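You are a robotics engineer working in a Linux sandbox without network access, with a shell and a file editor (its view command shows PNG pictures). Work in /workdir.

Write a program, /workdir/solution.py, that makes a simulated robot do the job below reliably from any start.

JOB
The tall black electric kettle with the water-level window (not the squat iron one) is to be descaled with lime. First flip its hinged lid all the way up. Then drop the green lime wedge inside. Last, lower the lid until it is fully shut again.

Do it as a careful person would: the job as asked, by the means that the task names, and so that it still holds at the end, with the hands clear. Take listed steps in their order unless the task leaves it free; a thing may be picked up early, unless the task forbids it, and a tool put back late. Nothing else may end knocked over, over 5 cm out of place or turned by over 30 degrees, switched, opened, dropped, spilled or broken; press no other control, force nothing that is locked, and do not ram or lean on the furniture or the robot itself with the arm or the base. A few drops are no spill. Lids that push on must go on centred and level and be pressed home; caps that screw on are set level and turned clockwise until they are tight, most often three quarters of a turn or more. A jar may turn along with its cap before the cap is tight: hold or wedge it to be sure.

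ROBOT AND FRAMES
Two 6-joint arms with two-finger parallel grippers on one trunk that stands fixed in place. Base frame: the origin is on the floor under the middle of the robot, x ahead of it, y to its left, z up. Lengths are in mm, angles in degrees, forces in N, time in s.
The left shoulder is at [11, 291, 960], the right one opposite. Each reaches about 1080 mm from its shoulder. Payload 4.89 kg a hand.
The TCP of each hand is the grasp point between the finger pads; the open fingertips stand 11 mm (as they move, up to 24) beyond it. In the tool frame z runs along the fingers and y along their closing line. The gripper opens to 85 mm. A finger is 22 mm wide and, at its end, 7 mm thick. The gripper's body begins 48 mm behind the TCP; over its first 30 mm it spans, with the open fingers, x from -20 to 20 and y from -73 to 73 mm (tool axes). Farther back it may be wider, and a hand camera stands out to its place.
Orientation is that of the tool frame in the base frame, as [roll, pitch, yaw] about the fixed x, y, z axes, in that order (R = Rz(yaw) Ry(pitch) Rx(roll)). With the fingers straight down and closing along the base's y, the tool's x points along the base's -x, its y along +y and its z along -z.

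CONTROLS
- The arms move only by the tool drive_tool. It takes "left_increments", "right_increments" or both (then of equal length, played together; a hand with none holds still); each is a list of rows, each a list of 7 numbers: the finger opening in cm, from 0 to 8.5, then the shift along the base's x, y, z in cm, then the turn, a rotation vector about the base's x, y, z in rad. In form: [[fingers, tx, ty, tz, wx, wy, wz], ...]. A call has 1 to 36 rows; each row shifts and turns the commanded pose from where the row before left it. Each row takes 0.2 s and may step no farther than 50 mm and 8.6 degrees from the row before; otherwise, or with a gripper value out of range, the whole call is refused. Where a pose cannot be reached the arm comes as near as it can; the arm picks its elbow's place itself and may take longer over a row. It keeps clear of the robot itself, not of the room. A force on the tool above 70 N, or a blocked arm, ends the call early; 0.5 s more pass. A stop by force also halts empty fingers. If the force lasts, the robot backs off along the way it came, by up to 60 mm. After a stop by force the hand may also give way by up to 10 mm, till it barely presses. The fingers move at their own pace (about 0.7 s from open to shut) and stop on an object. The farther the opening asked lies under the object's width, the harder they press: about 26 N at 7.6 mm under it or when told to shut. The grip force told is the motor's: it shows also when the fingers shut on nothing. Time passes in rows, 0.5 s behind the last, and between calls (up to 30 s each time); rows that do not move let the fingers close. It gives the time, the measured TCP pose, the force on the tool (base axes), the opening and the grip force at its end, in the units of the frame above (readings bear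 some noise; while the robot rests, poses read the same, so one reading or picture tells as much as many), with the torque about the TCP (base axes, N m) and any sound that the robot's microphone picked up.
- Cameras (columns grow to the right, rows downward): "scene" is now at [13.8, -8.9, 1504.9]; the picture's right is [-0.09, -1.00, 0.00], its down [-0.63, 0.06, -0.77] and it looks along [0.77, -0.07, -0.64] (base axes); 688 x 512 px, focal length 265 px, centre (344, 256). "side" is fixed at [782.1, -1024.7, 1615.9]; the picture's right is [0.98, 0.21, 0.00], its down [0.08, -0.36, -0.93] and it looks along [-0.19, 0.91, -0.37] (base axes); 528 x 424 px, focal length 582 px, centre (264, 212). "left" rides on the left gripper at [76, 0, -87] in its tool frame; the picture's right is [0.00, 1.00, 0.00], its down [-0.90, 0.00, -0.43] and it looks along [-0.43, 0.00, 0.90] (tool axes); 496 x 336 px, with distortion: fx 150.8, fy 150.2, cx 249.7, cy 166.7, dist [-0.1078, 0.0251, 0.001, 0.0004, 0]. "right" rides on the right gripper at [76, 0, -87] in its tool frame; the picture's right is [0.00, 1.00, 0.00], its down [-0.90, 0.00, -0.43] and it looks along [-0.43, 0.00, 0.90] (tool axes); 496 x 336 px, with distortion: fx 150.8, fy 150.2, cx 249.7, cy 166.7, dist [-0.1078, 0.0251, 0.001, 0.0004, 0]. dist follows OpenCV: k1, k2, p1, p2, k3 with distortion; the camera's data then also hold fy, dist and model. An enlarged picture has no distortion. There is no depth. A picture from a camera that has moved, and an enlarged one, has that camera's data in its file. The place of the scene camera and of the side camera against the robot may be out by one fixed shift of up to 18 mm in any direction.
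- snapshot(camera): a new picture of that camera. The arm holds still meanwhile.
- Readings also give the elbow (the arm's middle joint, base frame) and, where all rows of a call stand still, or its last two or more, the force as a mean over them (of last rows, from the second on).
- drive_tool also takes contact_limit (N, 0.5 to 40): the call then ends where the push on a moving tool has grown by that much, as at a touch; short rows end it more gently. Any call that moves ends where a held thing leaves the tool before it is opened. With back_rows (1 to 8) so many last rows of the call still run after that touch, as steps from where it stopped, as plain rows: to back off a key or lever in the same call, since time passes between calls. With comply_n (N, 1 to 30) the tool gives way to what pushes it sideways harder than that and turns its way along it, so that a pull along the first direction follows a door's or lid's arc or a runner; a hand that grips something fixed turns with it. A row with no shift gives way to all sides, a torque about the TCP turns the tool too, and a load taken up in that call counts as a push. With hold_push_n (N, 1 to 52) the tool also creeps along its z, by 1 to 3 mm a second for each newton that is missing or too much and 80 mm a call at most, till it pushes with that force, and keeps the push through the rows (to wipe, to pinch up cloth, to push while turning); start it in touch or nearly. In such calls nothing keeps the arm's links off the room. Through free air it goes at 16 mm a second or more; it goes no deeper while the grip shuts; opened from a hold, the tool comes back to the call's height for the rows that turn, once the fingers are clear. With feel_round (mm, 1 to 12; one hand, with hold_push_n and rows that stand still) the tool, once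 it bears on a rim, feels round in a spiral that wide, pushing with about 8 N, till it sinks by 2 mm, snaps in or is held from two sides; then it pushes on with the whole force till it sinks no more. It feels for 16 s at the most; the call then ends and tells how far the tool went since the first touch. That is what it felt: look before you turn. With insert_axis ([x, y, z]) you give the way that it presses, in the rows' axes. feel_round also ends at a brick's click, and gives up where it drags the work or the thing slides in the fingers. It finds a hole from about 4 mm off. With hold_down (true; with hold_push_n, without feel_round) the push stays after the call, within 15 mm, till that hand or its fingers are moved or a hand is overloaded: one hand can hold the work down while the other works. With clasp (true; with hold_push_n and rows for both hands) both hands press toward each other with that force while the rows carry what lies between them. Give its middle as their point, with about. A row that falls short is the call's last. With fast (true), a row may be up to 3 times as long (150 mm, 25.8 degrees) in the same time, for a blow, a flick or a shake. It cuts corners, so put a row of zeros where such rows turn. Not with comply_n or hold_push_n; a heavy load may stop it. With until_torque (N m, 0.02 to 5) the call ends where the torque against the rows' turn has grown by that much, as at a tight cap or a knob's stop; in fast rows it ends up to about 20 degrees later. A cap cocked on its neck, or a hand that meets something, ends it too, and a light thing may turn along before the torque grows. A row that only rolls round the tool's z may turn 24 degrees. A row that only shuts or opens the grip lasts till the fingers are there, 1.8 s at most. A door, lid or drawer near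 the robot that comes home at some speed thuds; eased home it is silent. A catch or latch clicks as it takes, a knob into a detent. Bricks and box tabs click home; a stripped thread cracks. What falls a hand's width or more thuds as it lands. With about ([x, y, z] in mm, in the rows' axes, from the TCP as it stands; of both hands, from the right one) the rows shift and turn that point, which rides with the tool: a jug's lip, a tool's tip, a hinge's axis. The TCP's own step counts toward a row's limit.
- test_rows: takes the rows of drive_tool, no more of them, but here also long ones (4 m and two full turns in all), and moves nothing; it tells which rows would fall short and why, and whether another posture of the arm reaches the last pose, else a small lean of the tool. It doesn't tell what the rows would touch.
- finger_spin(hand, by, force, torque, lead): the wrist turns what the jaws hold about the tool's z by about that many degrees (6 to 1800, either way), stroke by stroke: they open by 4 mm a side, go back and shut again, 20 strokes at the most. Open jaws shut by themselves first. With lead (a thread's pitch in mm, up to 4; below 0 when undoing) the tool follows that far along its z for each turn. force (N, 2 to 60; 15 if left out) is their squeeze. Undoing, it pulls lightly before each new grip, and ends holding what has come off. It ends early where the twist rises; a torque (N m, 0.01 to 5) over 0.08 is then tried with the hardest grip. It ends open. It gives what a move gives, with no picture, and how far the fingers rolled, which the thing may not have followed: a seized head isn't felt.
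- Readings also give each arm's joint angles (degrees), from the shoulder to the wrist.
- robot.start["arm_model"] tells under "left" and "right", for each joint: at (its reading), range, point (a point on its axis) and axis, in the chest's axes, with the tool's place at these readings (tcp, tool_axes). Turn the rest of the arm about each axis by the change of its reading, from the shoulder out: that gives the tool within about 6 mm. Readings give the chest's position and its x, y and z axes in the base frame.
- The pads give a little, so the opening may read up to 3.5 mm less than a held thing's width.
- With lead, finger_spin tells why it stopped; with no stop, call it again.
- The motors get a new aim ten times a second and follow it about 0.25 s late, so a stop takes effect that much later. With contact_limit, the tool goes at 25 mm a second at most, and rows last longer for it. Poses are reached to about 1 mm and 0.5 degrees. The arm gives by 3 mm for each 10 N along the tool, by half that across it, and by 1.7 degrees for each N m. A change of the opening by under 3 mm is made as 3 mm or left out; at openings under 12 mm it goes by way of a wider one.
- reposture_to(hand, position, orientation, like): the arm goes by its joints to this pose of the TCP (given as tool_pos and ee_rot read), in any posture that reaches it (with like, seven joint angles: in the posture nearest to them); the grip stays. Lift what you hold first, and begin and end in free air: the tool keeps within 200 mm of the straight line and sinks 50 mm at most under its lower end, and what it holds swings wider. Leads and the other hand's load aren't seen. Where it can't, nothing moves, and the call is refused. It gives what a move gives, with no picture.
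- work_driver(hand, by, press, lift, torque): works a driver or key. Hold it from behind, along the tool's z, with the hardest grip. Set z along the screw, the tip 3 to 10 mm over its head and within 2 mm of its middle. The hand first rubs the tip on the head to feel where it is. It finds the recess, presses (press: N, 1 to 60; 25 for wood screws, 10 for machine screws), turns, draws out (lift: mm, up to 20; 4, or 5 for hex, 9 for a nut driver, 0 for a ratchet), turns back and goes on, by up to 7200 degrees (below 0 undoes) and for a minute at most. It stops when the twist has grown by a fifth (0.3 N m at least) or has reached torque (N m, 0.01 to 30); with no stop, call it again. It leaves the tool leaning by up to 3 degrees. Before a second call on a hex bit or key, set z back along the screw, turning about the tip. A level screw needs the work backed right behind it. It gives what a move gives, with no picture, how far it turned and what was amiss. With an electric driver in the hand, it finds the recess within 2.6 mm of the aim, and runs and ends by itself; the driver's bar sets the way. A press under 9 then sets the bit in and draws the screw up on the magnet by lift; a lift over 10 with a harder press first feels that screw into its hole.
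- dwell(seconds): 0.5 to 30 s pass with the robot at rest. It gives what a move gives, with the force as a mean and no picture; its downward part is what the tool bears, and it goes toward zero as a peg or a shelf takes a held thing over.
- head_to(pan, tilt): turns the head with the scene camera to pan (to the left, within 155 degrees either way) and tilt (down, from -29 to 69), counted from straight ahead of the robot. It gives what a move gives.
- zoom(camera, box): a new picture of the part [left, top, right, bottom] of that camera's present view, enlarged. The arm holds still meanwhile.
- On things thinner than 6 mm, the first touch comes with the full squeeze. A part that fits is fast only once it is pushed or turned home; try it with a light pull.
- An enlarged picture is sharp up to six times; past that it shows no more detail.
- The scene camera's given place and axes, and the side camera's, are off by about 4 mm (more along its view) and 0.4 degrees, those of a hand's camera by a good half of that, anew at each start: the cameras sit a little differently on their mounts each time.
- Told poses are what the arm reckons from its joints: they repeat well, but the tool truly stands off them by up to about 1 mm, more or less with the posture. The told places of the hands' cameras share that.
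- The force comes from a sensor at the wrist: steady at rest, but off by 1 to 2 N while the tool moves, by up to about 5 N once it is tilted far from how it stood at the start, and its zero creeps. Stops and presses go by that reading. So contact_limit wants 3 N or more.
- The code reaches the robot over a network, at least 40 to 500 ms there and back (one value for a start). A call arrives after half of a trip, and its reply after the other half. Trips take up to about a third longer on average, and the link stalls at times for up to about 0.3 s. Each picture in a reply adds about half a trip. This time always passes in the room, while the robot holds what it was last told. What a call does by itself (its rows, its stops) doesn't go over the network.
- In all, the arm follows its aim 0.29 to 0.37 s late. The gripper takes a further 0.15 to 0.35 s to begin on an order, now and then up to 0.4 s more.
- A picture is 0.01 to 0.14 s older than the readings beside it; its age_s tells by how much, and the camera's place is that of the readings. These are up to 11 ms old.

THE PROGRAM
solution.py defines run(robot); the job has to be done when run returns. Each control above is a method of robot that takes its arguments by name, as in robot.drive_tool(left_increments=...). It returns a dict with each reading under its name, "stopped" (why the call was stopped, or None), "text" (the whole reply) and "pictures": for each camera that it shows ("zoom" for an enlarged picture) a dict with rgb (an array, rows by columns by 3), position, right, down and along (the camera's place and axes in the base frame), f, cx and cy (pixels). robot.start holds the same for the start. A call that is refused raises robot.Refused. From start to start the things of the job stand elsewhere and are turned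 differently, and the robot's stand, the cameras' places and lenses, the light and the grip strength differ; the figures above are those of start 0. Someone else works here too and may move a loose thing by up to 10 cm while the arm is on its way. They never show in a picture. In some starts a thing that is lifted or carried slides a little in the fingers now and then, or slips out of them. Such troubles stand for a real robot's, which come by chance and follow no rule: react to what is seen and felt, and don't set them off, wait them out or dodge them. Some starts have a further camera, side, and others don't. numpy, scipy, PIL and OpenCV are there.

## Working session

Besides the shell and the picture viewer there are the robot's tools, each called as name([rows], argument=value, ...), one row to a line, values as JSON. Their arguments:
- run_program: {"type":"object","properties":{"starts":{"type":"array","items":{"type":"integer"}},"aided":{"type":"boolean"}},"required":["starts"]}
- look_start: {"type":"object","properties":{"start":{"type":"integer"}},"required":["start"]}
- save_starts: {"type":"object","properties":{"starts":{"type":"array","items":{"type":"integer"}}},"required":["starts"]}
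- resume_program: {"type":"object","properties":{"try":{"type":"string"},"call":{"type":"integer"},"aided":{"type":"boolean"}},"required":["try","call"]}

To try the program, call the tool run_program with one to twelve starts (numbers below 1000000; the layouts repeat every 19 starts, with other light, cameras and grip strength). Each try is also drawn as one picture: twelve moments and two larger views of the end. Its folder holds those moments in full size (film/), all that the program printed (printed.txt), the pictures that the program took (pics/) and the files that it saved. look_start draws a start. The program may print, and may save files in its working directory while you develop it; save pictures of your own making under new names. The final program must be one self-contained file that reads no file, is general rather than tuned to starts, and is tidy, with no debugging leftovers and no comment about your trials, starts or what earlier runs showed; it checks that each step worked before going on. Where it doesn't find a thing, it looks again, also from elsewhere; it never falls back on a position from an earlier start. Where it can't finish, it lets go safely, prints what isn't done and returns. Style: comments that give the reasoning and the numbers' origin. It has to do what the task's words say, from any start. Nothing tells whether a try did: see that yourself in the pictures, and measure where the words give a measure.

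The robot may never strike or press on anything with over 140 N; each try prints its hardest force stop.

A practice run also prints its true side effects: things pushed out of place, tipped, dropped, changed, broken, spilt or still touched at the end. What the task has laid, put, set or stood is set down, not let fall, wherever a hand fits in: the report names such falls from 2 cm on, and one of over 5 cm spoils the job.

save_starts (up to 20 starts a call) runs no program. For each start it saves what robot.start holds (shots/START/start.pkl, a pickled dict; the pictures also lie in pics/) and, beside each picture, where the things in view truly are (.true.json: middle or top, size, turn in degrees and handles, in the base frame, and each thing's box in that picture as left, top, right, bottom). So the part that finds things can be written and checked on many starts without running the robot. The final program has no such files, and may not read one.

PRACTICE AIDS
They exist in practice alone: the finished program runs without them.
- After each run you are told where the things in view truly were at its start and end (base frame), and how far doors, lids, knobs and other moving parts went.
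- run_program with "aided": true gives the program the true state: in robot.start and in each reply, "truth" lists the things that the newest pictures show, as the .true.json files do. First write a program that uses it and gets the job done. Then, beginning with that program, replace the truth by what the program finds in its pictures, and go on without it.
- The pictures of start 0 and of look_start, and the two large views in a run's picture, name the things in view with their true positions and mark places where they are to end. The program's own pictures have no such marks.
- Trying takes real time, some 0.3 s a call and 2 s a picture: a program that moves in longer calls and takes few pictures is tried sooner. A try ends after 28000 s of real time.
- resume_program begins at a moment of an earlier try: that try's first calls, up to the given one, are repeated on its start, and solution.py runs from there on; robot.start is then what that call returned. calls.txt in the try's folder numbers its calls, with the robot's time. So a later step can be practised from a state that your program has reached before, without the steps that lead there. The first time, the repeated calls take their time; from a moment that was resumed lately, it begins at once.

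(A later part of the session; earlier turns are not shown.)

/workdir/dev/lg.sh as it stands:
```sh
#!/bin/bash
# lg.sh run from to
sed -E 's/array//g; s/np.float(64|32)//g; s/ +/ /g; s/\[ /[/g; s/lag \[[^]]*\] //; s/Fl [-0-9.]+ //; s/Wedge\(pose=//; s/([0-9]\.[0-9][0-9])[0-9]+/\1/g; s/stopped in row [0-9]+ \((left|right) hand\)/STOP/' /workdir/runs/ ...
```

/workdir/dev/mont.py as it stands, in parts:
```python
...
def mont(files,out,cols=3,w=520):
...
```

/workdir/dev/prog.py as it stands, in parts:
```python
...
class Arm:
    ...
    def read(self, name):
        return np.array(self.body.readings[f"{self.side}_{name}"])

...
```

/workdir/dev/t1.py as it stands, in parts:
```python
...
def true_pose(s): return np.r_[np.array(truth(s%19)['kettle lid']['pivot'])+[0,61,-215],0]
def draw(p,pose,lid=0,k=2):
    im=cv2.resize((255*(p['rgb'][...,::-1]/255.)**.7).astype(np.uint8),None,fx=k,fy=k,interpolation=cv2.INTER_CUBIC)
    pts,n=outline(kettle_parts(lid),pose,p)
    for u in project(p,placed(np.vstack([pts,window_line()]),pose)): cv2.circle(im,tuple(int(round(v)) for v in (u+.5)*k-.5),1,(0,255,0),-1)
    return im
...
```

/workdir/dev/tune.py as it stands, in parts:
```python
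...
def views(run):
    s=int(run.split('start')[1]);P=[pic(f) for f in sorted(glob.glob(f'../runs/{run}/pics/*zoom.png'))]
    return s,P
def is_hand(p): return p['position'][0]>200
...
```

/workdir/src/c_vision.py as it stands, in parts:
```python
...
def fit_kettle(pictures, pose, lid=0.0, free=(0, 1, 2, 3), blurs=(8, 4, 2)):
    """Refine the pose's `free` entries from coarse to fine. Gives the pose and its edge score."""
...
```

run_program(starts=[29,39,41,43,45,46,48,50,52,54,56,57])

```text
start 29: the program ran to its end; ended at 206 s after 129 calls; force stops 0; side effects: none; picture: runs/024_start29/film.png
truly, at the start (base frame, mm): kettle lid middle [821.0, -36.0, 1130.0], turned to -0.0 degrees (shut 0.0, open 82.0); lime wedge middle [637.0, 53.0, 928.0], turned 45.0 degrees; kettle middle [820.0, -64.0, 1029.0], turned -90.0 degrees
truly, at the end (base frame, mm): kettle lid middle [819.0, -34.0, 1130.0], turned to -0.0 degrees (shut 0.0, open 82.0); lime wedge middle [824.0, -81.0, 958.0], turned -35.0 degrees; kettle middle [818.0, -62.0, 1029.0], turned -90.0 degrees; burner cap middle [619.0, 414.0, 924.0], turned -90.0 degrees; large front burner knob middle [396.0, 340.0, 803.0], turned to 0.0 degrees (shut 0.0, open 170.0)
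truly, parts that move: kettle lid turns from 0 (shut) to 82 (open) degrees: -0 at the start, -0 to 82 on the way, -0 at the end; large front burner knob turns from 0 (shut) to 170 (open) degrees: 0 at the start, 0 to 0 on the way, 0 at the end; kettle switch turns from 0 (shut) to 14 (open) degrees: 0 at the start, 0 to 0 on the way, 0 at the end; iron kettle handle turns from -105 (shut) to 105 (open) degrees: -0 at the start, -0 to -0 on the way, -0 at the end; cooker wall switch slides from 0 (shut) to 16 (open) mm: 16 at the start, 16 to 16 on the way, 16 at the end; pan drawer slides from 0 (shut) to 400 (open) mm: 0 at the start, 0 to 0 on the way, 0 at the end
kettle at [819.4 -31.4 916.   -0. ]
done: find the kettle
spout felt +0.2 mm from where it was seen
done: flip the lid up
done: drop the wedge in
lid pressed with 18 N, a click
done: shut the lid
done: clear the hands

start 39: the program ran to its end; ended at 210 s after 121 calls; force stops 0; side effects: none; picture: runs/024_start39/film.png
truly, at the start (base frame, mm): kettle lid middle [871.0, 14.0, 1130.0], turned to -0.0 degrees (shut 0.0, open 82.0); lime wedge middle [623.0, 79.0, 928.0], turned -104.0 degrees; kettle middle [870.0, -14.0, 1029.0], turned -90.0 degrees
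truly, at the end (base frame, mm): kettle lid middle [870.0, 16.0, 1130.0], turned to -0.0 degrees (shut 0.0, open 82.0); lime wedge middle [896.0, -11.0, 958.0], turned -50.0 degrees; kettle middle [869.0, -12.0, 1029.0], turned -90.0 degrees; large front burner knob middle [446.0, 390.0, 803.0], turned to 0.0 degrees (shut 0.0, open 170.0); burner cap middle [669.0, 464.0, 924.0], turned -90.0 degrees
truly, parts that move: kettle lid turns from 0 (shut) to 82 (open) degrees: -0 at the start, -0 to 82 on the way, -0 at the end; large front burner knob turns from 0 (shut) to 170 (open) degrees: 0 at the start, 0 to 0 on the way, 0 at the end; kettle switch turns from 0 (shut) to 14 (open) degrees: 0 at the start, 0 to 0 on the way, 0 at the end; iron kettle handle turns from -105 (shut) to 105 (open) degrees: -0 at the start, -0 to -0 on the way, -0 at the end; cooker wall switch slides from 0 (shut) to 16 (open) mm: 16 at the start, 16 to 16 on the way, 16 at the end; pan drawer slides from 0 (shut) to 400 (open) mm: 0 at the start, 0 to 0 on the way, 0 at the end
kettle at [872.7  17.  914.7  -0.1]
done: find the kettle
spout felt +1.2 mm from where it was seen
done: flip the lid up
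done: drop the wedge in
lid pressed with 24 N, a click
done: shut the lid
done: clear the hands

start 41: the program ran to its end; ended at 204 s after 125 calls; force stops 0; side effects: none; picture: runs/024_start41/film.png
truly, at the start (base frame, mm): kettle lid middle [871.0, 14.0, 1130.0], turned to -0.0 degrees (shut 0.0, open 82.0); lime wedge middle [658.0, 203.0, 928.0], turned -89.0 degrees; kettle middle [870.0, -14.0, 1029.0], turned -90.0 degrees
truly, at the end (base frame, mm): kettle lid middle [871.0, 16.0, 1130.0], turned to -0.0 degrees (shut 0.0, open 82.0); lime wedge middle [873.0, -30.0, 958.0], turned -55.0 degrees; kettle middle [870.0, -12.0, 1029.0], turned -90.0 degrees; large front burner knob middle [446.0, 390.0, 803.0], turned to 0.0 degrees (shut 0.0, open 170.0); burner cap middle [669.0, 464.0, 924.0], turned -90.0 degrees
truly, parts that move: kettle lid turns from 0 (shut) to 82 (open) degrees: -0 at the start, -0 to 82 on the way, -0 at the end; large front burner knob turns from 0 (shut) to 170 (open) degrees: 0 at the start, 0 to 0 on the way, 0 at the end; kettle switch turns from 0 (shut) to 14 (open) degrees: 0 at the start, 0 to 0 on the way, 0 at the end; cooker wall switch slides from 0 (shut) to 16 (open) mm: 16 at the start, 16 to 16 on the way, 16 at the end; iron kettle handle turns from -105 (shut) to 105 (open) degrees: -0 at the start, -0 to -0 on the way, -0 at the end; pan drawer slides from 0 (shut) to 400 (open) mm: 0 at the start, 0 to 0 on the way, 0 at the end
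kettle at [870.1  12.  912.4   0.3]
done: find the kettle
spout felt -1.6 mm from where it was seen
done: flip the lid up
done: drop the wedge in
lid pressed with 16 N, a click
done: shut the lid
done: clear the hands

start 43: the program ran to its end; ended at 226 s after 122 calls; force stops 0; side effects: none; picture: runs/024_start43/film.png
truly, at the start (base frame, mm): kettle lid middle [871.0, 15.0, 1130.0], turned to -0.0 degrees (shut 0.0, open 82.0); lime wedge middle [625.0, 213.0, 928.0], turned -52.0 degrees; kettle middle [870.0, -13.0, 1029.0], turned -90.0 degrees
truly, at the end (base frame, mm): kettle lid middle [870.0, 15.0, 1130.0], turned to -0.0 degrees (shut 0.0, open 82.0); lime wedge middle [881.0, -28.0, 958.0], turned -41.0 degrees; kettle middle [870.0, -13.0, 1029.0], turned -89.0 degrees; large front burner knob middle [446.0, 390.0, 803.0], turned to 0.0 degrees (shut 0.0, open 170.0); burner cap middle [669.0, 464.0, 924.0], turned -90.0 degrees
truly, parts that move: kettle lid turns from 0 (shut) to 82 (open) degrees: -0 at the start, -0 to 82 on the way, -0 at the end; large front burner knob turns from 0 (shut) to 170 (open) degrees: 0 at the start, 0 to 0 on the way, 0 at the end; kettle switch turns from 0 (shut) to 14 (open) degrees: 0 at the start, 0 to 0 on the way, 0 at the end; iron kettle handle turns from -105 (shut) to 105 (open) degrees: -0 at the start, -0 to -0 on the way, -0 at the end; cooker wall switch slides from 0 (shut) to 16 (open) mm: 16 at the start, 16 to 16 on the way, 16 at the end; pan drawer slides from 0 (shut) to 400 (open) mm: 0 at the start, 0 to 0 on the way, 0 at the end
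kettle at [868.7  16.  914.7   0.8]
done: find the kettle
spout felt -1.0 mm from where it was seen
done: flip the lid up
done: drop the wedge in
lid pressed with 16 N, a click
done: shut the lid
done: clear the hands

start 45: the program ran to its end; ended at 256 s after 125 calls; force stops 0; side effects: none; picture: runs/024_start45/film.png
truly, at the start (base frame, mm): kettle lid middle [771.0, 15.0, 1130.0], turned to -0.0 degrees (shut 0.0, open 82.0); lime wedge middle [489.0, 188.0, 928.0], turned -53.0 degrees; kettle middle [770.0, -13.0, 1029.0], turned -90.0 degrees
truly, at the end (base frame, mm): kettle lid middle [770.0, 14.0, 1130.0], turned to -0.0 degrees (shut 0.0, open 82.0); lime wedge middle [772.0, -25.0, 950.0], turned -53.0 degrees; kettle middle [769.0, -14.0, 1029.0], turned -90.0 degrees; burner cap middle [569.0, 464.0, 924.0], turned -90.0 degrees; large front burner knob middle [346.0, 390.0, 803.0], turned to 0.0 degrees (shut 0.0, open 170.0)
truly, parts that move: kettle lid turns from 0 (shut) to 82 (open) degrees: -0 at the start, -0 to 82 on the way, -0 at the end; large front burner knob turns from 0 (shut) to 170 (open) degrees: 0 at the start, 0 to 0 on the way, 0 at the end; kettle switch turns from 0 (shut) to 14 (open) degrees: 0 at the start, 0 to 0 on the way, 0 at the end; iron kettle handle turns from -105 (shut) to 105 (open) degrees: -0 at the start, -0 to -0 on the way, -0 at the end; cooker wall switch slides from 0 (shut) to 16 (open) mm: 16 at the start, 16 to 16 on the way, 16 at the end; pan drawer slides from 0 (shut) to 400 (open) mm: 0 at the start, 0 to 0 on the way, 0 at the end
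kettle at [769.7  16.5 905.5   0. ]
done: find the kettle
spout felt +8.3 mm from where it was seen
done: flip the lid up
done: drop the wedge in
lid pressed with 16 N, a click
done: shut the lid
done: clear the hands

start 46: the program ran to its end; ended at 209 s after 118 calls; force stops 0; side effects: none; picture: runs/024_start46/film.png
truly, at the start (base frame, mm): kettle lid middle [821.0, -36.0, 1130.0], turned to -0.0 degrees (shut 0.0, open 82.0); lime wedge middle [618.0, 167.0, 928.0], turned 38.0 degrees; kettle middle [820.0, -64.0, 1029.0], turned -90.0 degrees
truly, at the end (base frame, mm): kettle lid middle [819.0, -35.0, 1130.0], turned to -0.0 degrees (shut 0.0, open 82.0); lime wedge middle [830.0, -71.0, 958.0], turned -77.0 degrees; kettle middle [818.0, -63.0, 1029.0], turned -91.0 degrees; burner cap middle [619.0, 414.0, 924.0], turned -90.0 degrees; large front burner knob middle [396.0, 340.0, 803.0], turned to 0.0 degrees (shut 0.0, open 170.0)
truly, parts that move: kettle lid turns from 0 (shut) to 82 (open) degrees: -0 at the start, -0 to 82 on the way, -0 at the end; large front burner knob turns from 0 (shut) to 170 (open) degrees: 0 at the start, 0 to 0 on the way, 0 at the end; kettle switch turns from 0 (shut) to 14 (open) degrees: 0 at the start, 0 to 0 on the way, 0 at the end; iron kettle handle turns from -105 (shut) to 105 (open) degrees: -0 at the start, -0 to -0 on the way, -0 at the end; cooker wall switch slides from 0 (shut) to 16 (open) mm: 16 at the start, 16 to 16 on the way, 16 at the end; pan drawer slides from 0 (shut) to 400 (open) mm: 0 at the start, 0 to 0 on the way, 0 at the end
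kettle at [819.1 -31.1 915.4   0.4]
done: find the kettle
spout felt -1.1 mm from where it was seen
done: flip the lid up
done: drop the wedge in
lid pressed with 16 N, a click
done: shut the lid
done: clear the hands

start 48: the program ran to its end; ended at 213 s after 125 calls; force stops 0; side effects: none; picture: runs/024_start48/film.png
truly, at the start (base frame, mm): kettle lid middle [821.0, -36.0, 1130.0], turned to -0.0 degrees (shut 0.0, open 82.0); lime wedge middle [637.0, 53.0, 928.0], turned 45.0 degrees; kettle middle [820.0, -64.0, 1029.0], turned -90.0 degrees
truly, at the end (base frame, mm): kettle lid middle [819.0, -35.0, 1130.0], turned to -0.0 degrees (shut 0.0, open 82.0); lime wedge middle [844.0, 4.0, 949.0], turned -168.0 degrees; kettle middle [819.0, -63.0, 1029.0], turned -89.0 degrees; burner cap middle [619.0, 414.0, 924.0], turned -90.0 degrees; large front burner knob middle [396.0, 340.0, 803.0], turned to 0.0 degrees (shut 0.0, open 170.0)
truly, parts that move: kettle lid turns from 0 (shut) to 82 (open) degrees: -0 at the start, -0 to 82 on the way, -0 at the end; large front burner knob turns from 0 (shut) to 170 (open) degrees: 0 at the start, 0 to 0 on the way, 0 at the end; kettle switch turns from 0 (shut) to 14 (open) degrees: 0 at the start, 0 to 0 on the way, 0 at the end; cooker wall switch slides from 0 (shut) to 16 (open) mm: 16 at the start, 16 to 16 on the way, 16 at the end; iron kettle handle turns from -105 (shut) to 105 (open) degrees: -0 at the start, -0 to -0 on the way, -0 at the end; pan drawer slides from 0 (shut) to 400 (open) mm: 0 at the start, 0 to 0 on the way, 0 at the end
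kettle at [822.3 -33.  914.9   0.1]
done: find the kettle
spout felt +1.1 mm from where it was seen
done: flip the lid up
done: drop the wedge in
lid pressed with 17 N, a click
done: shut the lid
done: clear the hands

start 50: the program ran to its end; ended at 271 s after 153 calls; force stops 0; side effects: none; picture: runs/024_start50/film.png
truly, at the start (base frame, mm): kettle lid middle [821.0, 14.0, 1130.0], turned to -0.0 degrees (shut 0.0, open 82.0); lime wedge middle [788.0, 238.0, 928.0], turned 49.0 degrees; kettle middle [820.0, -14.0, 1029.0], turned -90.0 degrees
truly, at the end (base frame, mm): kettle lid middle [820.0, 19.0, 1130.0], turned to -0.0 degrees (shut 0.0, open 82.0); lime wedge middle [827.0, -7.0, 950.0], turned 100.0 degrees; kettle middle [819.0, -9.0, 1029.0], turned -90.0 degrees; burner cap middle [619.0, 464.0, 924.0], turned -90.0 degrees; large front burner knob middle [396.0, 390.0, 803.0], turned to 0.0 degrees (shut 0.0, open 170.0)
truly, parts that move: kettle lid turns from 0 (shut) to 82 (open) degrees: -0 at the start, -0 to 82 on the way, -0 at the end; large front burner knob turns from 0 (shut) to 170 (open) degrees: 0 at the start, 0 to 0 on the way, 0 at the end; kettle switch turns from 0 (shut) to 14 (open) degrees: 0 at the start, 0 to 0 on the way, 0 at the end; iron kettle handle turns from -105 (shut) to 105 (open) degrees: -0 at the start, -0 to -0 on the way, -0 at the end; cooker wall switch slides from 0 (shut) to 16 (open) mm: 16 at the start, 16 to 16 on the way, 16 at the end; pan drawer slides from 0 (shut) to 400 (open) mm: 0 at the start, 0 to 0 on the way, 0 at the end
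kettle at [819.6  17.5 914.2  -0.3]
done: find the kettle
spout felt +1.7 mm from where it was seen
done: flip the lid up
drop the wedge in: stopped in row 14 (left hand): the held thing left the tool; the commanded pose is now the measured one
done: drop the wedge in
lid pressed with 18 N, a click
done: shut the lid
done: clear the hands

start 52: the program ran to its end; ended at 208 s after 130 calls; force stops 0; side effects: none; picture: runs/024_start52/film.png
truly, at the start (base frame, mm): kettle lid middle [871.0, -36.0, 1130.0], turned to -0.0 degrees (shut 0.0, open 82.0); lime wedge middle [705.0, 87.0, 928.0], turned -126.0 degrees; kettle middle [870.0, -64.0, 1029.0], turned -90.0 degrees
truly, at the end (base frame, mm): kettle lid middle [868.0, -35.0, 1130.0], turned to -0.0 degrees (shut 0.0, open 82.0); lime wedge middle [913.0, -16.0, 950.0], turned 138.0 degrees; kettle middle [868.0, -63.0, 1029.0], turned -90.0 degrees; large front burner knob middle [446.0, 340.0, 803.0], turned to 0.0 degrees (shut 0.0, open 170.0); burner cap middle [669.0, 414.0, 924.0], turned -90.0 degrees
truly, parts that move: kettle lid turns from 0 (shut) to 82 (open) degrees: -0 at the start, -0 to 82 on the way, -0 at the end; large front burner knob turns from 0 (shut) to 170 (open) degrees: 0 at the start, 0 to 0 on the way, 0 at the end; kettle switch turns from 0 (shut) to 14 (open) degrees: 0 at the start, 0 to 0 on the way, 0 at the end; iron kettle handle turns from -105 (shut) to 105 (open) degrees: -0 at the start, -0 to -0 on the way, -0 at the end; cooker wall switch slides from 0 (shut) to 16 (open) mm: 16 at the start, 16 to 16 on the way, 16 at the end; pan drawer slides from 0 (shut) to 400 (open) mm: 0 at the start, 0 to 0 on the way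, 0 at the end
kettle at [868.5 -29.9 917.2  -0.1]
done: find the kettle
spout felt -1.2 mm from where it was seen
done: flip the lid up
done: drop the wedge in
lid pressed with 21 N, a click
done: shut the lid
done: clear the hands

start 54: the program ran to its end; ended at 204 s after 125 calls; force stops 0; side effects: none; picture: runs/024_start54/film.png
truly, at the start (base frame, mm): kettle lid middle [771.0, -36.0, 1130.0], turned to -0.0 degrees (shut 0.0, open 82.0); lime wedge middle [592.0, 73.0, 928.0], turned -135.0 degrees; kettle middle [770.0, -64.0, 1029.0], turned -90.0 degrees
truly, at the end (base frame, mm): kettle lid middle [769.0, -35.0, 1130.0], turned to -0.0 degrees (shut 0.0, open 82.0); lime wedge middle [808.0, 1.0, 950.0], turned 136.0 degrees; kettle middle [769.0, -63.0, 1029.0], turned -90.0 degrees; burner cap middle [569.0, 414.0, 924.0], turned -90.0 degrees; large front burner knob middle [346.0, 340.0, 803.0], turned to 0.0 degrees (shut 0.0, open 170.0); kettle burner knob middle [346.0, 567.0, 803.0], turned to 0.0 degrees (shut 0.0, open 170.0)
truly, parts that move: kettle lid turns from 0 (shut) to 82 (open) degrees: -0 at the start, -0 to 82 on the way, -0 at the end; large front burner knob turns from 0 (shut) to 170 (open) degrees: 0 at the start, 0 to 0 on the way, 0 at the end; kettle burner knob turns from 0 (shut) to 170 (open) degrees: 0 at the start, 0 to 0 on the way, 0 at the end; kettle switch turns from 0 (shut) to 14 (open) degrees: 0 at the start, 0 to 0 on the way, 0 at the end; iron kettle handle turns from -105 (shut) to 105 (open) degrees: -0 at the start, -0 to -0 on the way, -0 at the end; cooker wall switch slides from 0 (shut) to 16 (open) mm: 16 at the start, 16 to 16 on the way, 16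 at the end; pan drawer slides from 0 (shut) to 400 (open) mm: 0 at the start, 0 to 0 on the way, 0 at the end
kettle at [771.3 -30.3 914.8  -0.1]
done: find the kettle
spout felt +1.0 mm from where it was seen
done: flip the lid up
done: drop the wedge in
lid pressed with 21 N, a click
done: shut the lid
done: clear the hands

start 56: the program ran to its end; ended at 210 s after 127 calls; force stops 0; side effects: none; picture: runs/024_start56/film.png
truly, at the start (base frame, mm): kettle lid middle [820.0, -86.0, 1130.0], turned to -0.0 degrees (shut 0.0, open 82.0); lime wedge middle [643.0, 11.0, 928.0], turned 150.0 degrees; kettle middle [820.0, -114.0, 1029.0], turned -90.0 degrees
truly, at the end (base frame, mm): kettle lid middle [819.0, -87.0, 1130.0], turned to -0.0 degrees (shut 0.0, open 82.0); lime wedge middle [856.0, -61.0, 958.0], turned 70.0 degrees; kettle middle [819.0, -115.0, 1029.0], turned -89.0 degrees; burner cap middle [619.0, 364.0, 924.0], turned -90.0 degrees; large front burner knob middle [396.0, 290.0, 803.0], turned to 0.0 degrees (shut 0.0, open 170.0); kettle burner knob middle [396.0, 517.0, 803.0], turned to 0.0 degrees (shut 0.0, open 170.0)
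truly, parts that move: kettle lid turns from 0 (shut) to 82 (open) degrees: -0 at the start, -0 to 82 on the way, -0 at the end; large front burner knob turns from 0 (shut) to 170 (open) degrees: 0 at the start, 0 to 0 on the way, 0 at the end; kettle burner knob turns from 0 (shut) to 170 (open) degrees: 0 at the start, 0 to 0 on the way, 0 at the end; kettle switch turns from 0 (shut) to 14 (open) degrees: 0 at the start, 0 to 0 on the way, 0 at the end; iron kettle handle turns from -105 (shut) to 105 (open) degrees: -0 at the start, -0 to -0 on the way, -0 at the end; cooker wall switch slides from 0 (shut) to 16 (open) mm: 16 at the start, 16 to 16 on the way, 16 at the end; pan drawer slides from 0 (shut) to 400 (open) mm: 0 at the start, 0 to 0 on the way, 0 at the end
kettle at [822.  -82.6 915.4   0.9]
done: find the kettle
spout felt -0.6 mm from where it was seen
done: flip the lid up
done: drop the wedge in
lid pressed with 18 N, a click
done: shut the lid
done: clear the hands

start 57: the program ran to its end; ended at 226 s after 123 calls; force stops 0; side effects: none; picture: runs/024_start57/film.png
truly, at the start (base frame, mm): kettle lid middle [771.0, 14.0, 1130.0], turned to -0.0 degrees (shut 0.0, open 82.0); lime wedge middle [491.0, 24.0, 928.0], turned -126.0 degrees; kettle middle [770.0, -14.0, 1029.0], turned -90.0 degrees
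truly, at the end (base frame, mm): kettle lid middle [770.0, 14.0, 1130.0], turned to -0.0 degrees (shut 0.0, open 82.0); lime wedge middle [762.0, -39.0, 950.0], turned -10.0 degrees; kettle middle [770.0, -14.0, 1029.0], turned -90.0 degrees; burner cap middle [569.0, 464.0, 924.0], turned -90.0 degrees; large front burner knob middle [346.0, 390.0, 803.0], turned to 0.0 degrees (shut 0.0, open 170.0)
truly, parts that move: kettle lid turns from 0 (shut) to 82 (open) degrees: -0 at the start, -0 to 82 on the way, -0 at the end; large front burner knob turns from 0 (shut) to 170 (open) degrees: 0 at the start, 0 to 0 on the way, 0 at the end; kettle switch turns from 0 (shut) to 14 (open) degrees: 0 at the start, 0 to 0 on the way, 0 at the end; iron kettle handle turns from -105 (shut) to 105 (open) degrees: -0 at the start, -0 to -0 on the way, -0 at the end; cooker wall switch slides from 0 (shut) to 16 (open) mm: 16 at the start, 16 to 16 on the way, 16 at the end; pan drawer slides from 0 (shut) to 400 (open) mm: 0 at the start, 0 to 0 on the way, 0 at the end
kettle at [771.   20.4 916.3   0.2]
done: find the kettle
spout felt -0.1 mm from where it was seen
done: flip the lid up
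done: drop the wedge in
lid pressed with 24 N, a click
done: shut the lid
done: clear the hands
```

```bash
cd /workdir; dev/lg.sh 024_start45 '.' 'take_knob' | head -40; echo; dev/lg.sh 024_start50 'search_wedge' 'shut_lid' | head -90
```

```text
> park 
 2.6 l 8 [349.7 399.8 1220.2] F [-0.2 0.4 0.1] gap 85.3 0.1 
 5.4 r 8 [349.7 -399.6 1220.1] F [0.2 0.4 -0.2] gap 85.3 0.1 
 ~ fit_kettle (([427.7, 396.1, 915. , 0. ]), (0.21))
 ~ fit_kettle (([422.6, 397.4, 915. , -4.9]), (0.21))
 ~ fit_kettle (([422.3, 398.1, 915.2, -5.4]), (0.16))
 ~ fit_kettle (([777.2, 14.3, 915. , 0. ]), (0.63))
 ~ fit_kettle (([779.5, 15.1, 915. , 0.1]), (0.59))
 ~ fit_kettle (([769.4, 15.5, 921. , 0. ]), (0.59))
> survey 
 15.2 r 17 [567.2 -20.4 1220.9] F [1.6 -0.7 -1.7] gap 85.3 0.0 
 19.1 l 13 [652.2 183.1 1220. ] F [-3.7 -1.4 -2.9] gap 85.3 0.1 
 ~ fit_kettle (([769.6, 16.7, 905.3, 0. ]), (0.45))
 23.5 r 1 [568. -19.1 1205.6] F [1.6 -0.1 -1.6] gap 85.3 0.1 
 24.9 l 1 [652.1 184.7 1205.9] F [-3.2 -1.2 -1.3] gap 85.3 0.0 
 ~ fit_kettle (([769.7, 16.5, 905.5, 0. ]), (0.45))
> survey 
 29.6 r 1 [567.9 -19.2 1205.4] F [1.5 0. -1.7] gap 85.3 0.0 
 31.0 l 1 [652. 184.5 1205.7] F [-4.1 -1.6 -1.3] gap 85.3 0.1 
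 ~ fit_kettle (([769.7, 16.8, 905.5, 0. ]), (0.46))
 = look_at_lid 4.1
> hold_kettle 
 36.8 l 5 [765.4 99. 1159.3] F [-2.1 -1.7 -2. ] gap 0.0 32.1 
 39.2 l 10 [765.2 98.9 1147.6] F [-2.5 -2.1 -1.3] gap 0.0 32.2 STOP: the force on the tool changed 
 = approach -8.32
 41.4 l 5 [765. 98.9 1147.2] F [-3.2 -2. 12.5] gap 0.0 32.1 
 43.0 l 2 [764.9 99. 1147.1] F [-2.9 -2.4 16.4] gap 0.0 32.0 

> search_wedge 
> park 
 81.2 l 14 [349.7 400.1 1220.4] F [0.4 0.4 0.6] gap 85.2 0.1 
 86.5 r 17 [349.2 -400.4 1220.5] F [0.3 0. -0.1] gap 85.2 0.0 
 ~ find_wedge ([790. , 241.2, 933.2, 228.6]), on_skin=False, misfit=(1.43))
 ~ find_wedge ([786.8, 239.3, 933.2, 227.6]), on_skin=False, misfit=(0.39))
> pick_wedge 
 = wedge_grip (([786.3, 237.2, 937. ]), [0.0, 0.0, -1.0])
 93.3 l 19 [786.1 236.8 1007.2] F [0.2 0.3 0. ] gap 48.3 0.1 
 ~ find_wedge ([789.6, 234.6, 915.9, 227.5]), on_skin=False, misfit=(1.59))
 = wedge_grip (([789.6, 234.6, 937. ]), [0.0, 0.0, -1.0])
 95.0 l 1 [790.1 235.5 1007.5] F [0.2 0.8 0.5] gap 48.3 0.0 
 ~ find_wedge ([789.7, 234.6, 915.9, 228.1]), on_skin=False, misfit=(1.68))
 100.4 l 21 [789.3 234. 936.4] F [0. 0.1 1.5] gap 48.3 0.5 STOP: the force on the tool changed 
 = approach 0.61
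 101.5 l 1 [789.1 234.1 939.7] F [0. 0.6 0.1] gap 48.3 0.1 
 103.0 l 1 [789.3 234.1 939.9] F [-0.3 0.9 0.1] gap 33.3 0.1 
 104.8 l 1 [789.2 234.1 939.9] F [0. 0.9 0.6] gap 30.3 0.1 
 107.9 l 1 [789.3 234.1 939.9] F [0.1 0.8 0.4] gap 27.3 0.1 
 110.8 l 1 [789.2 234.1 939.9] F [0.1 0.9 0.4] gap 24.3 0.0 
 113.8 l 1 [789.3 234.1 939.8] F [-0.4 1.1 0.6] gap 23.7 4.2 
 116.4 l 1 [789.3 234.1 939.8] F [0. 0.9 0.4] gap 23.1 12.1 
 119.9 l 7 [789.6 233.9 1010. ] F [0.1 0.7 -0.3] gap 22.8 11.7 
 = sees_wedge_in_hand True
> carry_wedge 
 127.1 l 30 [681.2 143.5 991.3] F [0.4 0.4 0. ] gap 22.5 10.5 
> survey 
 130.7 l 18 [718.1 168.7 1146. ] F [-0.3 0.8 -1.1] gap 17.1 0.2 STOP: the held thing left the tool; ['heard: thud'] 
> let_go 
> search_wedge 
> park 
 135.4 l 19 [349.1 400.3 1220. ] F [0.2 0.5 0. ] gap 17.1 0.0 
 136.5 r 1 [350.2 -400.3 1220.5] F [-0.1 0. -0.2] gap 85.2 0.1 
 ~ find_wedge ([625.9, 34.8, 933.2, 104.7]), on_skin=False, misfit=(2.52))
 ~ find_wedge ([619.6, 35.2, 933.2, 288.9]), on_skin=True, misfit=(1.61))
> pick_wedge 
 = wedge_grip (([619.1, 33.1, 937. ]), [0.0, -0.0, -1.0])
 143.5 l 20 [619.4 32.5 1007.2] F [0.1 0.9 0. ] gap 48.0 0.0 
 ~ find_wedge ([617.7, 26. , 915.9, 102.1]), on_skin=False, misfit=(1.60))
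 = wedge_grip (([617.7, 26. , 937. ]), [0.0, -0.0, -1.0])
 145.3 l 2 [617.8 26.2 1006.9] F [0.1 1.3 0.2] gap 48.0 0.1 
 ~ find_wedge ([617.6, 25.9, 915.9, 99.2]), on_skin=False, misfit=(1.44))
 150.7 l 21 [618.3 26.1 936.5] F [0. 0.8 1.7] gap 48.3 0.1 STOP: the force on the tool changed 
 = approach 0.51
 151.9 l 1 [618.2 26.1 939.7] F [-0.1 1. 0.2] gap 48.3 0.1 
 153.3 l 1 [618.2 26. 940.5] F [1. 1.1 2.1] gap 33.6 0.2 
 155.1 l 1 [618.3 26. 940.2] F [0.7 0.7 2.4] gap 30.9 0.9 
 158.2 l 1 [617.5 25.9 940.8] F [-0.8 1. 2.2] gap 29.1 5.2 
 160.9 l 1 [617.8 25.9 940.7] F [0.7 0.9 3. ] gap 28.5 9.7 
 164.4 l 7 [617.3 26.5 1009.9] F [0.1 0.6 0.1] gap 27.6 6.8 
 = sees_wedge_in_hand True
 166.2 l 1 [617.4 26.4 1009.8] F [-0.3 0.8 -0.3] gap 27.3 12.7 
> carry_wedge 
 169.9 l 8 [680.7 142.9 990.6] F [-0.2 0.5 0.2] gap 25.5 9.6 
> survey 
 174.5 l 18 [702.9 185.1 1216.4] F [-0.4 0.6 -1.4] gap 25.5 9.5 
 ~ fit_kettle (([820.6, 10.9, 915.9, -0.3]), (0.46))
 = sees_wedge_in_hand True
 178.5 l 10 [814.2 22.1 1179. ] F [-0.8 0.7 -1.5] gap 24.9 8.5 
 182.2 l 14 [814.6 22.4 1129.2] F [-0.4 0.5 -0.8] gap 24.9 7.9 
 = approach -0.24
 183.9 l 1 [814.6 22.3 1129.1] F [-0.5 0.7 -0.9] gap 44.4 0.0 ['heard: thud'] 
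 186.0 l 6 [814.6 22.7 1179.2] F [-0.4 1.2 -1.3] gap 44.4 0.1 
> search_wedge 
> park 
 192.3 l 27 [350.1 398.9 1219.6] F [0.1 0.2 0.3] gap 44.4 0.0 
 193.5 r 1 [350.3 -400.3 1220.5] F [0. 0.1 -0.2] gap 85.2 0.0 
 ~ find_wedge None
 ~ find_wedge None
 ~ find_wedge None
 202.8 l 14 [703.2 179.9 1216.1] F [-0.6 1.3 -1.1] gap 85.2 0.1 
 ~ find_wedge None
> park 
 206.8 l 14 [350.2 400. 1220.2] F [0.4 0.6 0.2] gap 85.2 0.1 
 211.1 r 17 [618. -23.3 1215.5] F [-0.7 1.8 0.9] gap 85.2 0.1 
 ~ find_wedge None
> park 
 215.7 r 17 [350.2 -400.2 1220.2] F [-0.4 -0.2 0.1] gap 85.2 0.0 
```

```bash
cd /workdir; for r in runs/02[014]_*; do python3 - $r <<'EOF'
import re,sys
r=sys.argv[1]
try: L=open(r+'/log.txt').read().splitlines()
except: sys.exit()
on=False;o=[]
for l in L:
    if l.startswith('> pick_wedge'): on=True;o.append('|')
    if l.startswith('> search_wedge') : on=False
    m=re.match(r'\s+([\d.]+) l (\d+) .* gap ([\d.]+) ([\d.]+)',l)
    if on and m and (float(m[4])>2 or 'left the tool' in l): o.append(f"{m[3]}/{float(m[4]):.0f}"+('!' if 'left the' in l else ''))
print(r[5:],' '.join(o))
EOF
done
```

```text
020_start0 | 23.3/6 22.9/14 21.5/11 16.3/0! | 23.3/7 22.9/13 22.9/14 22.9/13 22.9/14 22.9/14 22.9/14
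020_start11 | 23.0/9 23.0/9 22.2/22 22.2/22 22.2/22 22.2/22 22.2/22
020_start17 | 20.4/19 20.7/8 20.4/14 20.4/14 20.4/14 20.4/14 20.4/14 20.4/13
020_start2 | 22.7/6 22.4/13 22.4/13 22.4/14 22.4/13 22.4/13 22.4/14
020_start4 | | | 23.2/7 22.9/14 22.9/13 22.9/13 22.9/13 22.9/13 22.9/13 22.9/14
020_start9 | 23.2/9 22.4/20 22.4/22 22.4/22 22.4/22 22.1/19 22.1/19 22.1/19
021_start20 | 23.1/6 22.8/13 22.8/13 22.8/13 22.1/11 22.1/11 22.1/11
021_start22 | 22.9/10 22.9/10 22.3/5 22.0/3 21.1/13 20.5/11 20.5/10
021_start24 | 22.9/6 22.4/16 22.4/16 22.4/16 22.4/16 22.4/16 22.4/16
021_start25 | 22.8/8 22.3/17 22.3/17 22.3/17 22.3/17 22.3/17 22.3/17
021_start26 | 23.2/6 22.8/12 22.8/12 22.8/12 22.8/12 22.8/12 22.8/12
021_start27 | 23.3/7 22.8/15 22.8/15 22.8/15 22.8/14 22.3/15 22.1/12
021_start29 
021_start31 | 23.2/6 22.4/21 22.4/21 22.4/20 22.4/21 22.4/21 22.4/21
021_start32 | 23.2/9 22.8/21 22.8/20 22.8/21 22.8/20 22.8/20 22.8/20
021_start33 | 23.7/6 23.2/13 22.8/12 22.8/12 22.8/12 22.8/12 22.8/12
021_start34 | 23.2/9 23.2/9 23.2/9 22.3/6 21.1/19 21.1/19 21.1/18
021_start35 | 23.2/8 22.8/17 22.8/18 22.5/18 22.0/16 22.0/16 22.0/16
024_start29 | 23.2/7 22.8/12 22.8/12 22.8/11 22.8/12 22.8/12 22.8/12
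024_start39 | 23.1/10 22.8/10 22.8/10 22.8/10 22.8/10 22.8/6
024_start41 | 23.1/11 23.1/11 23.1/11 23.1/11 23.1/11 23.1/11
024_start43 | 23.2/7 22.5/17 22.5/17 22.5/18 22.5/18 22.5/17 22.5/17
024_start45 | 23.2/11 23.2/11 22.7/9 21.6/5 20.8/16 20.8/15 20.8/16
024_start46 | 23.2/8 22.9/12 22.9/12 22.9/12 22.9/12 22.9/12 22.9/12
024_start48 | 24.0/1! 20.0/9 19.7/24 19.7/24 19.7/24 19.2/23 19.2/23 19.2/23
024_start50 | 23.7/4 23.1/12 22.8/12 22.5/10 17.1/0! | 29.1/5 28.5/10 27.6/7 27.3/13 25.5/10 25.5/10 24.9/8 24.9/8
024_start52 | 23.5/8 23.1/14 23.1/13 22.4/14 22.4/15 20.7/8 20.1/5
024_start54 | 23.2/8 22.9/18 22.9/18 22.9/18 22.3/16 22.3/16 22.3/16
024_start56 | 23.2/6 22.4/13 22.4/13 22.4/13 22.4/13 22.4/13 22.4/13
024_start57 | 23.6/8 22.8/17 22.8/17 22.8/17 22.8/18 22.8/18 22.8/17
```

```bash
cd /workdir/dev; cat > t8.py <<'EOF'
from tune import *
s,P=views('024_start45');H=[p for p in P if is_hand(p)];tp=true_pose(s)
print(tp)
for ps in (H[2:4],H[2:3],H[3:4]):
    for b in((8,4,2),(2,),(2,1)):
        q,sc=fit_kettle(ps,tp,free=(0,1,2),blurs=b);print((q-tp).round(1),round(sc,2),end=' | ')
    print()
q,sc=fit_kettle(H[2:4],tp,free=(0,1,2))
mont([draw(p,q) for p in H[2:4]],'m.png',2,760)
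EOF
python3 t8.py
```

```text
[770.  17. 915.   0.]
[-0.3 -0.5 -9.6  0. ] 0.46 | [-0.5 -0.5 -9.4  0. ] 0.45 | [-0.4 -1.5 -7.5  0. ] 0.33 | 
[-5.3 -2.6 -1.3  0. ] 0.55 | [-5.2 -2.6 -1.4  0. ] 0.55 | [-5.2 -2.6 -1.4  0. ] 0.51 | 
[-3.3  4.3 -5.2  0. ] 0.57 | [-3.4  4.3 -5.2  0. ] 0.57 | [-3.7  4.9 -4.   0. ] 0.51 | 
```

View /workdir/dev/m.png

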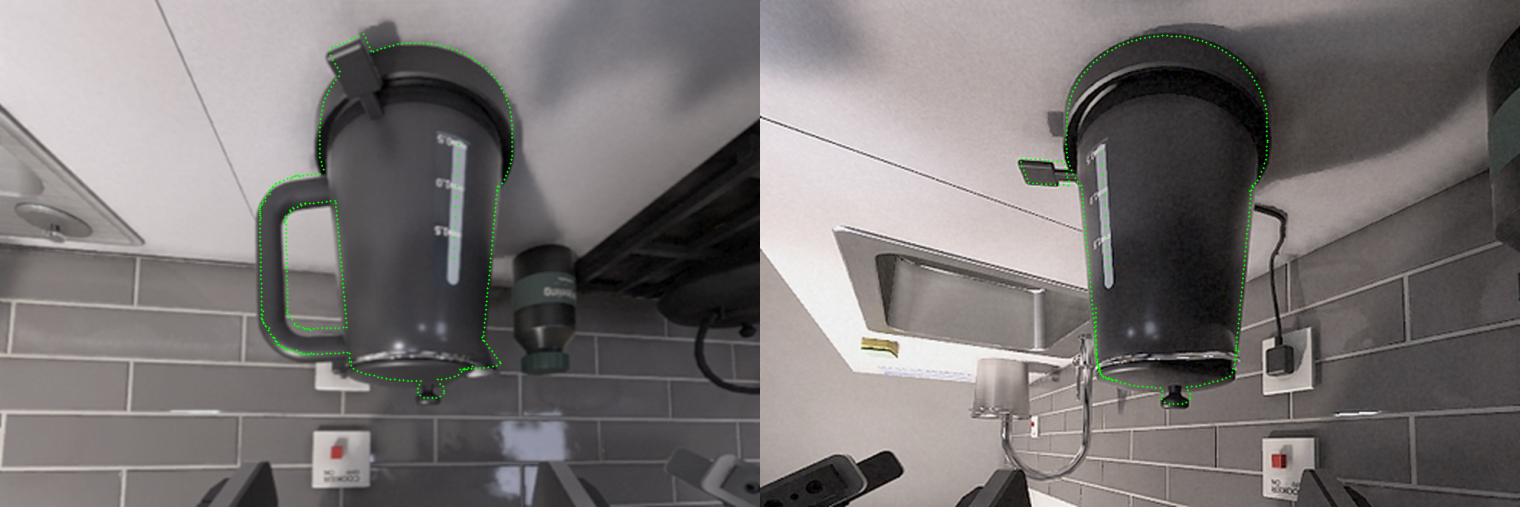

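```bash
cd /workdir/dev; cat > t7.py <<'EOF'
from tune import *
import sys
E=[]
for run in sorted(glob.glob('../runs/02[014]_*')):
    s,P=views(run[8:]);H=[p for p in P if is_hand(p)];tp=true_pose(s)
    j=fit_kettle(H[:2],tp+[4,5,8,.3],free=(0,1,2))[0]
    a,b=[fit_kettle([p],j,free=(0,1,2),blurs=(4,2))[0] for p in H[:2]]
    z=fit_kettle(H[:2],np.r_[j[:2],915,.3],free=(0,1))[0]
    E.append([j-tp,a-tp,b-tp,(a+b)/2-tp,z-tp,(a+b+2*j)/4-tp])
E=np.array(E)[...,:3]
for n,e in zip('joint lid free mean knownz mix'.split(),E.transpose(1,0,2)): print(n,e.mean(0).round(1),e.std(0).round(1),np.abs(e).max(0).round(1))
EOF
python3 t7.py
```

```text
joint [-0.5  0.8  0.1] [1.7 1.8 2.3] [4.3 5.1 9.8]
lid [0.5 0.9 0.3] [3.  2.  1.5] [7.1 5.6 3.7]
free [-0.1 -1.4 -2.2] [2.2 2.7 1.6] [5.3 8.5 6. ]
mean [ 0.2 -0.3 -0.9] [2.  1.7 1.3] [4.4 4.3 3.6]
knownz [-0.3  0.7  0. ] [1.7 1.7 0. ] [3.6 4.5 0. ]
mix [-0.2  0.3 -0.4] [1.7 1.6 1.6] [3.5 4.7 6.7]
```

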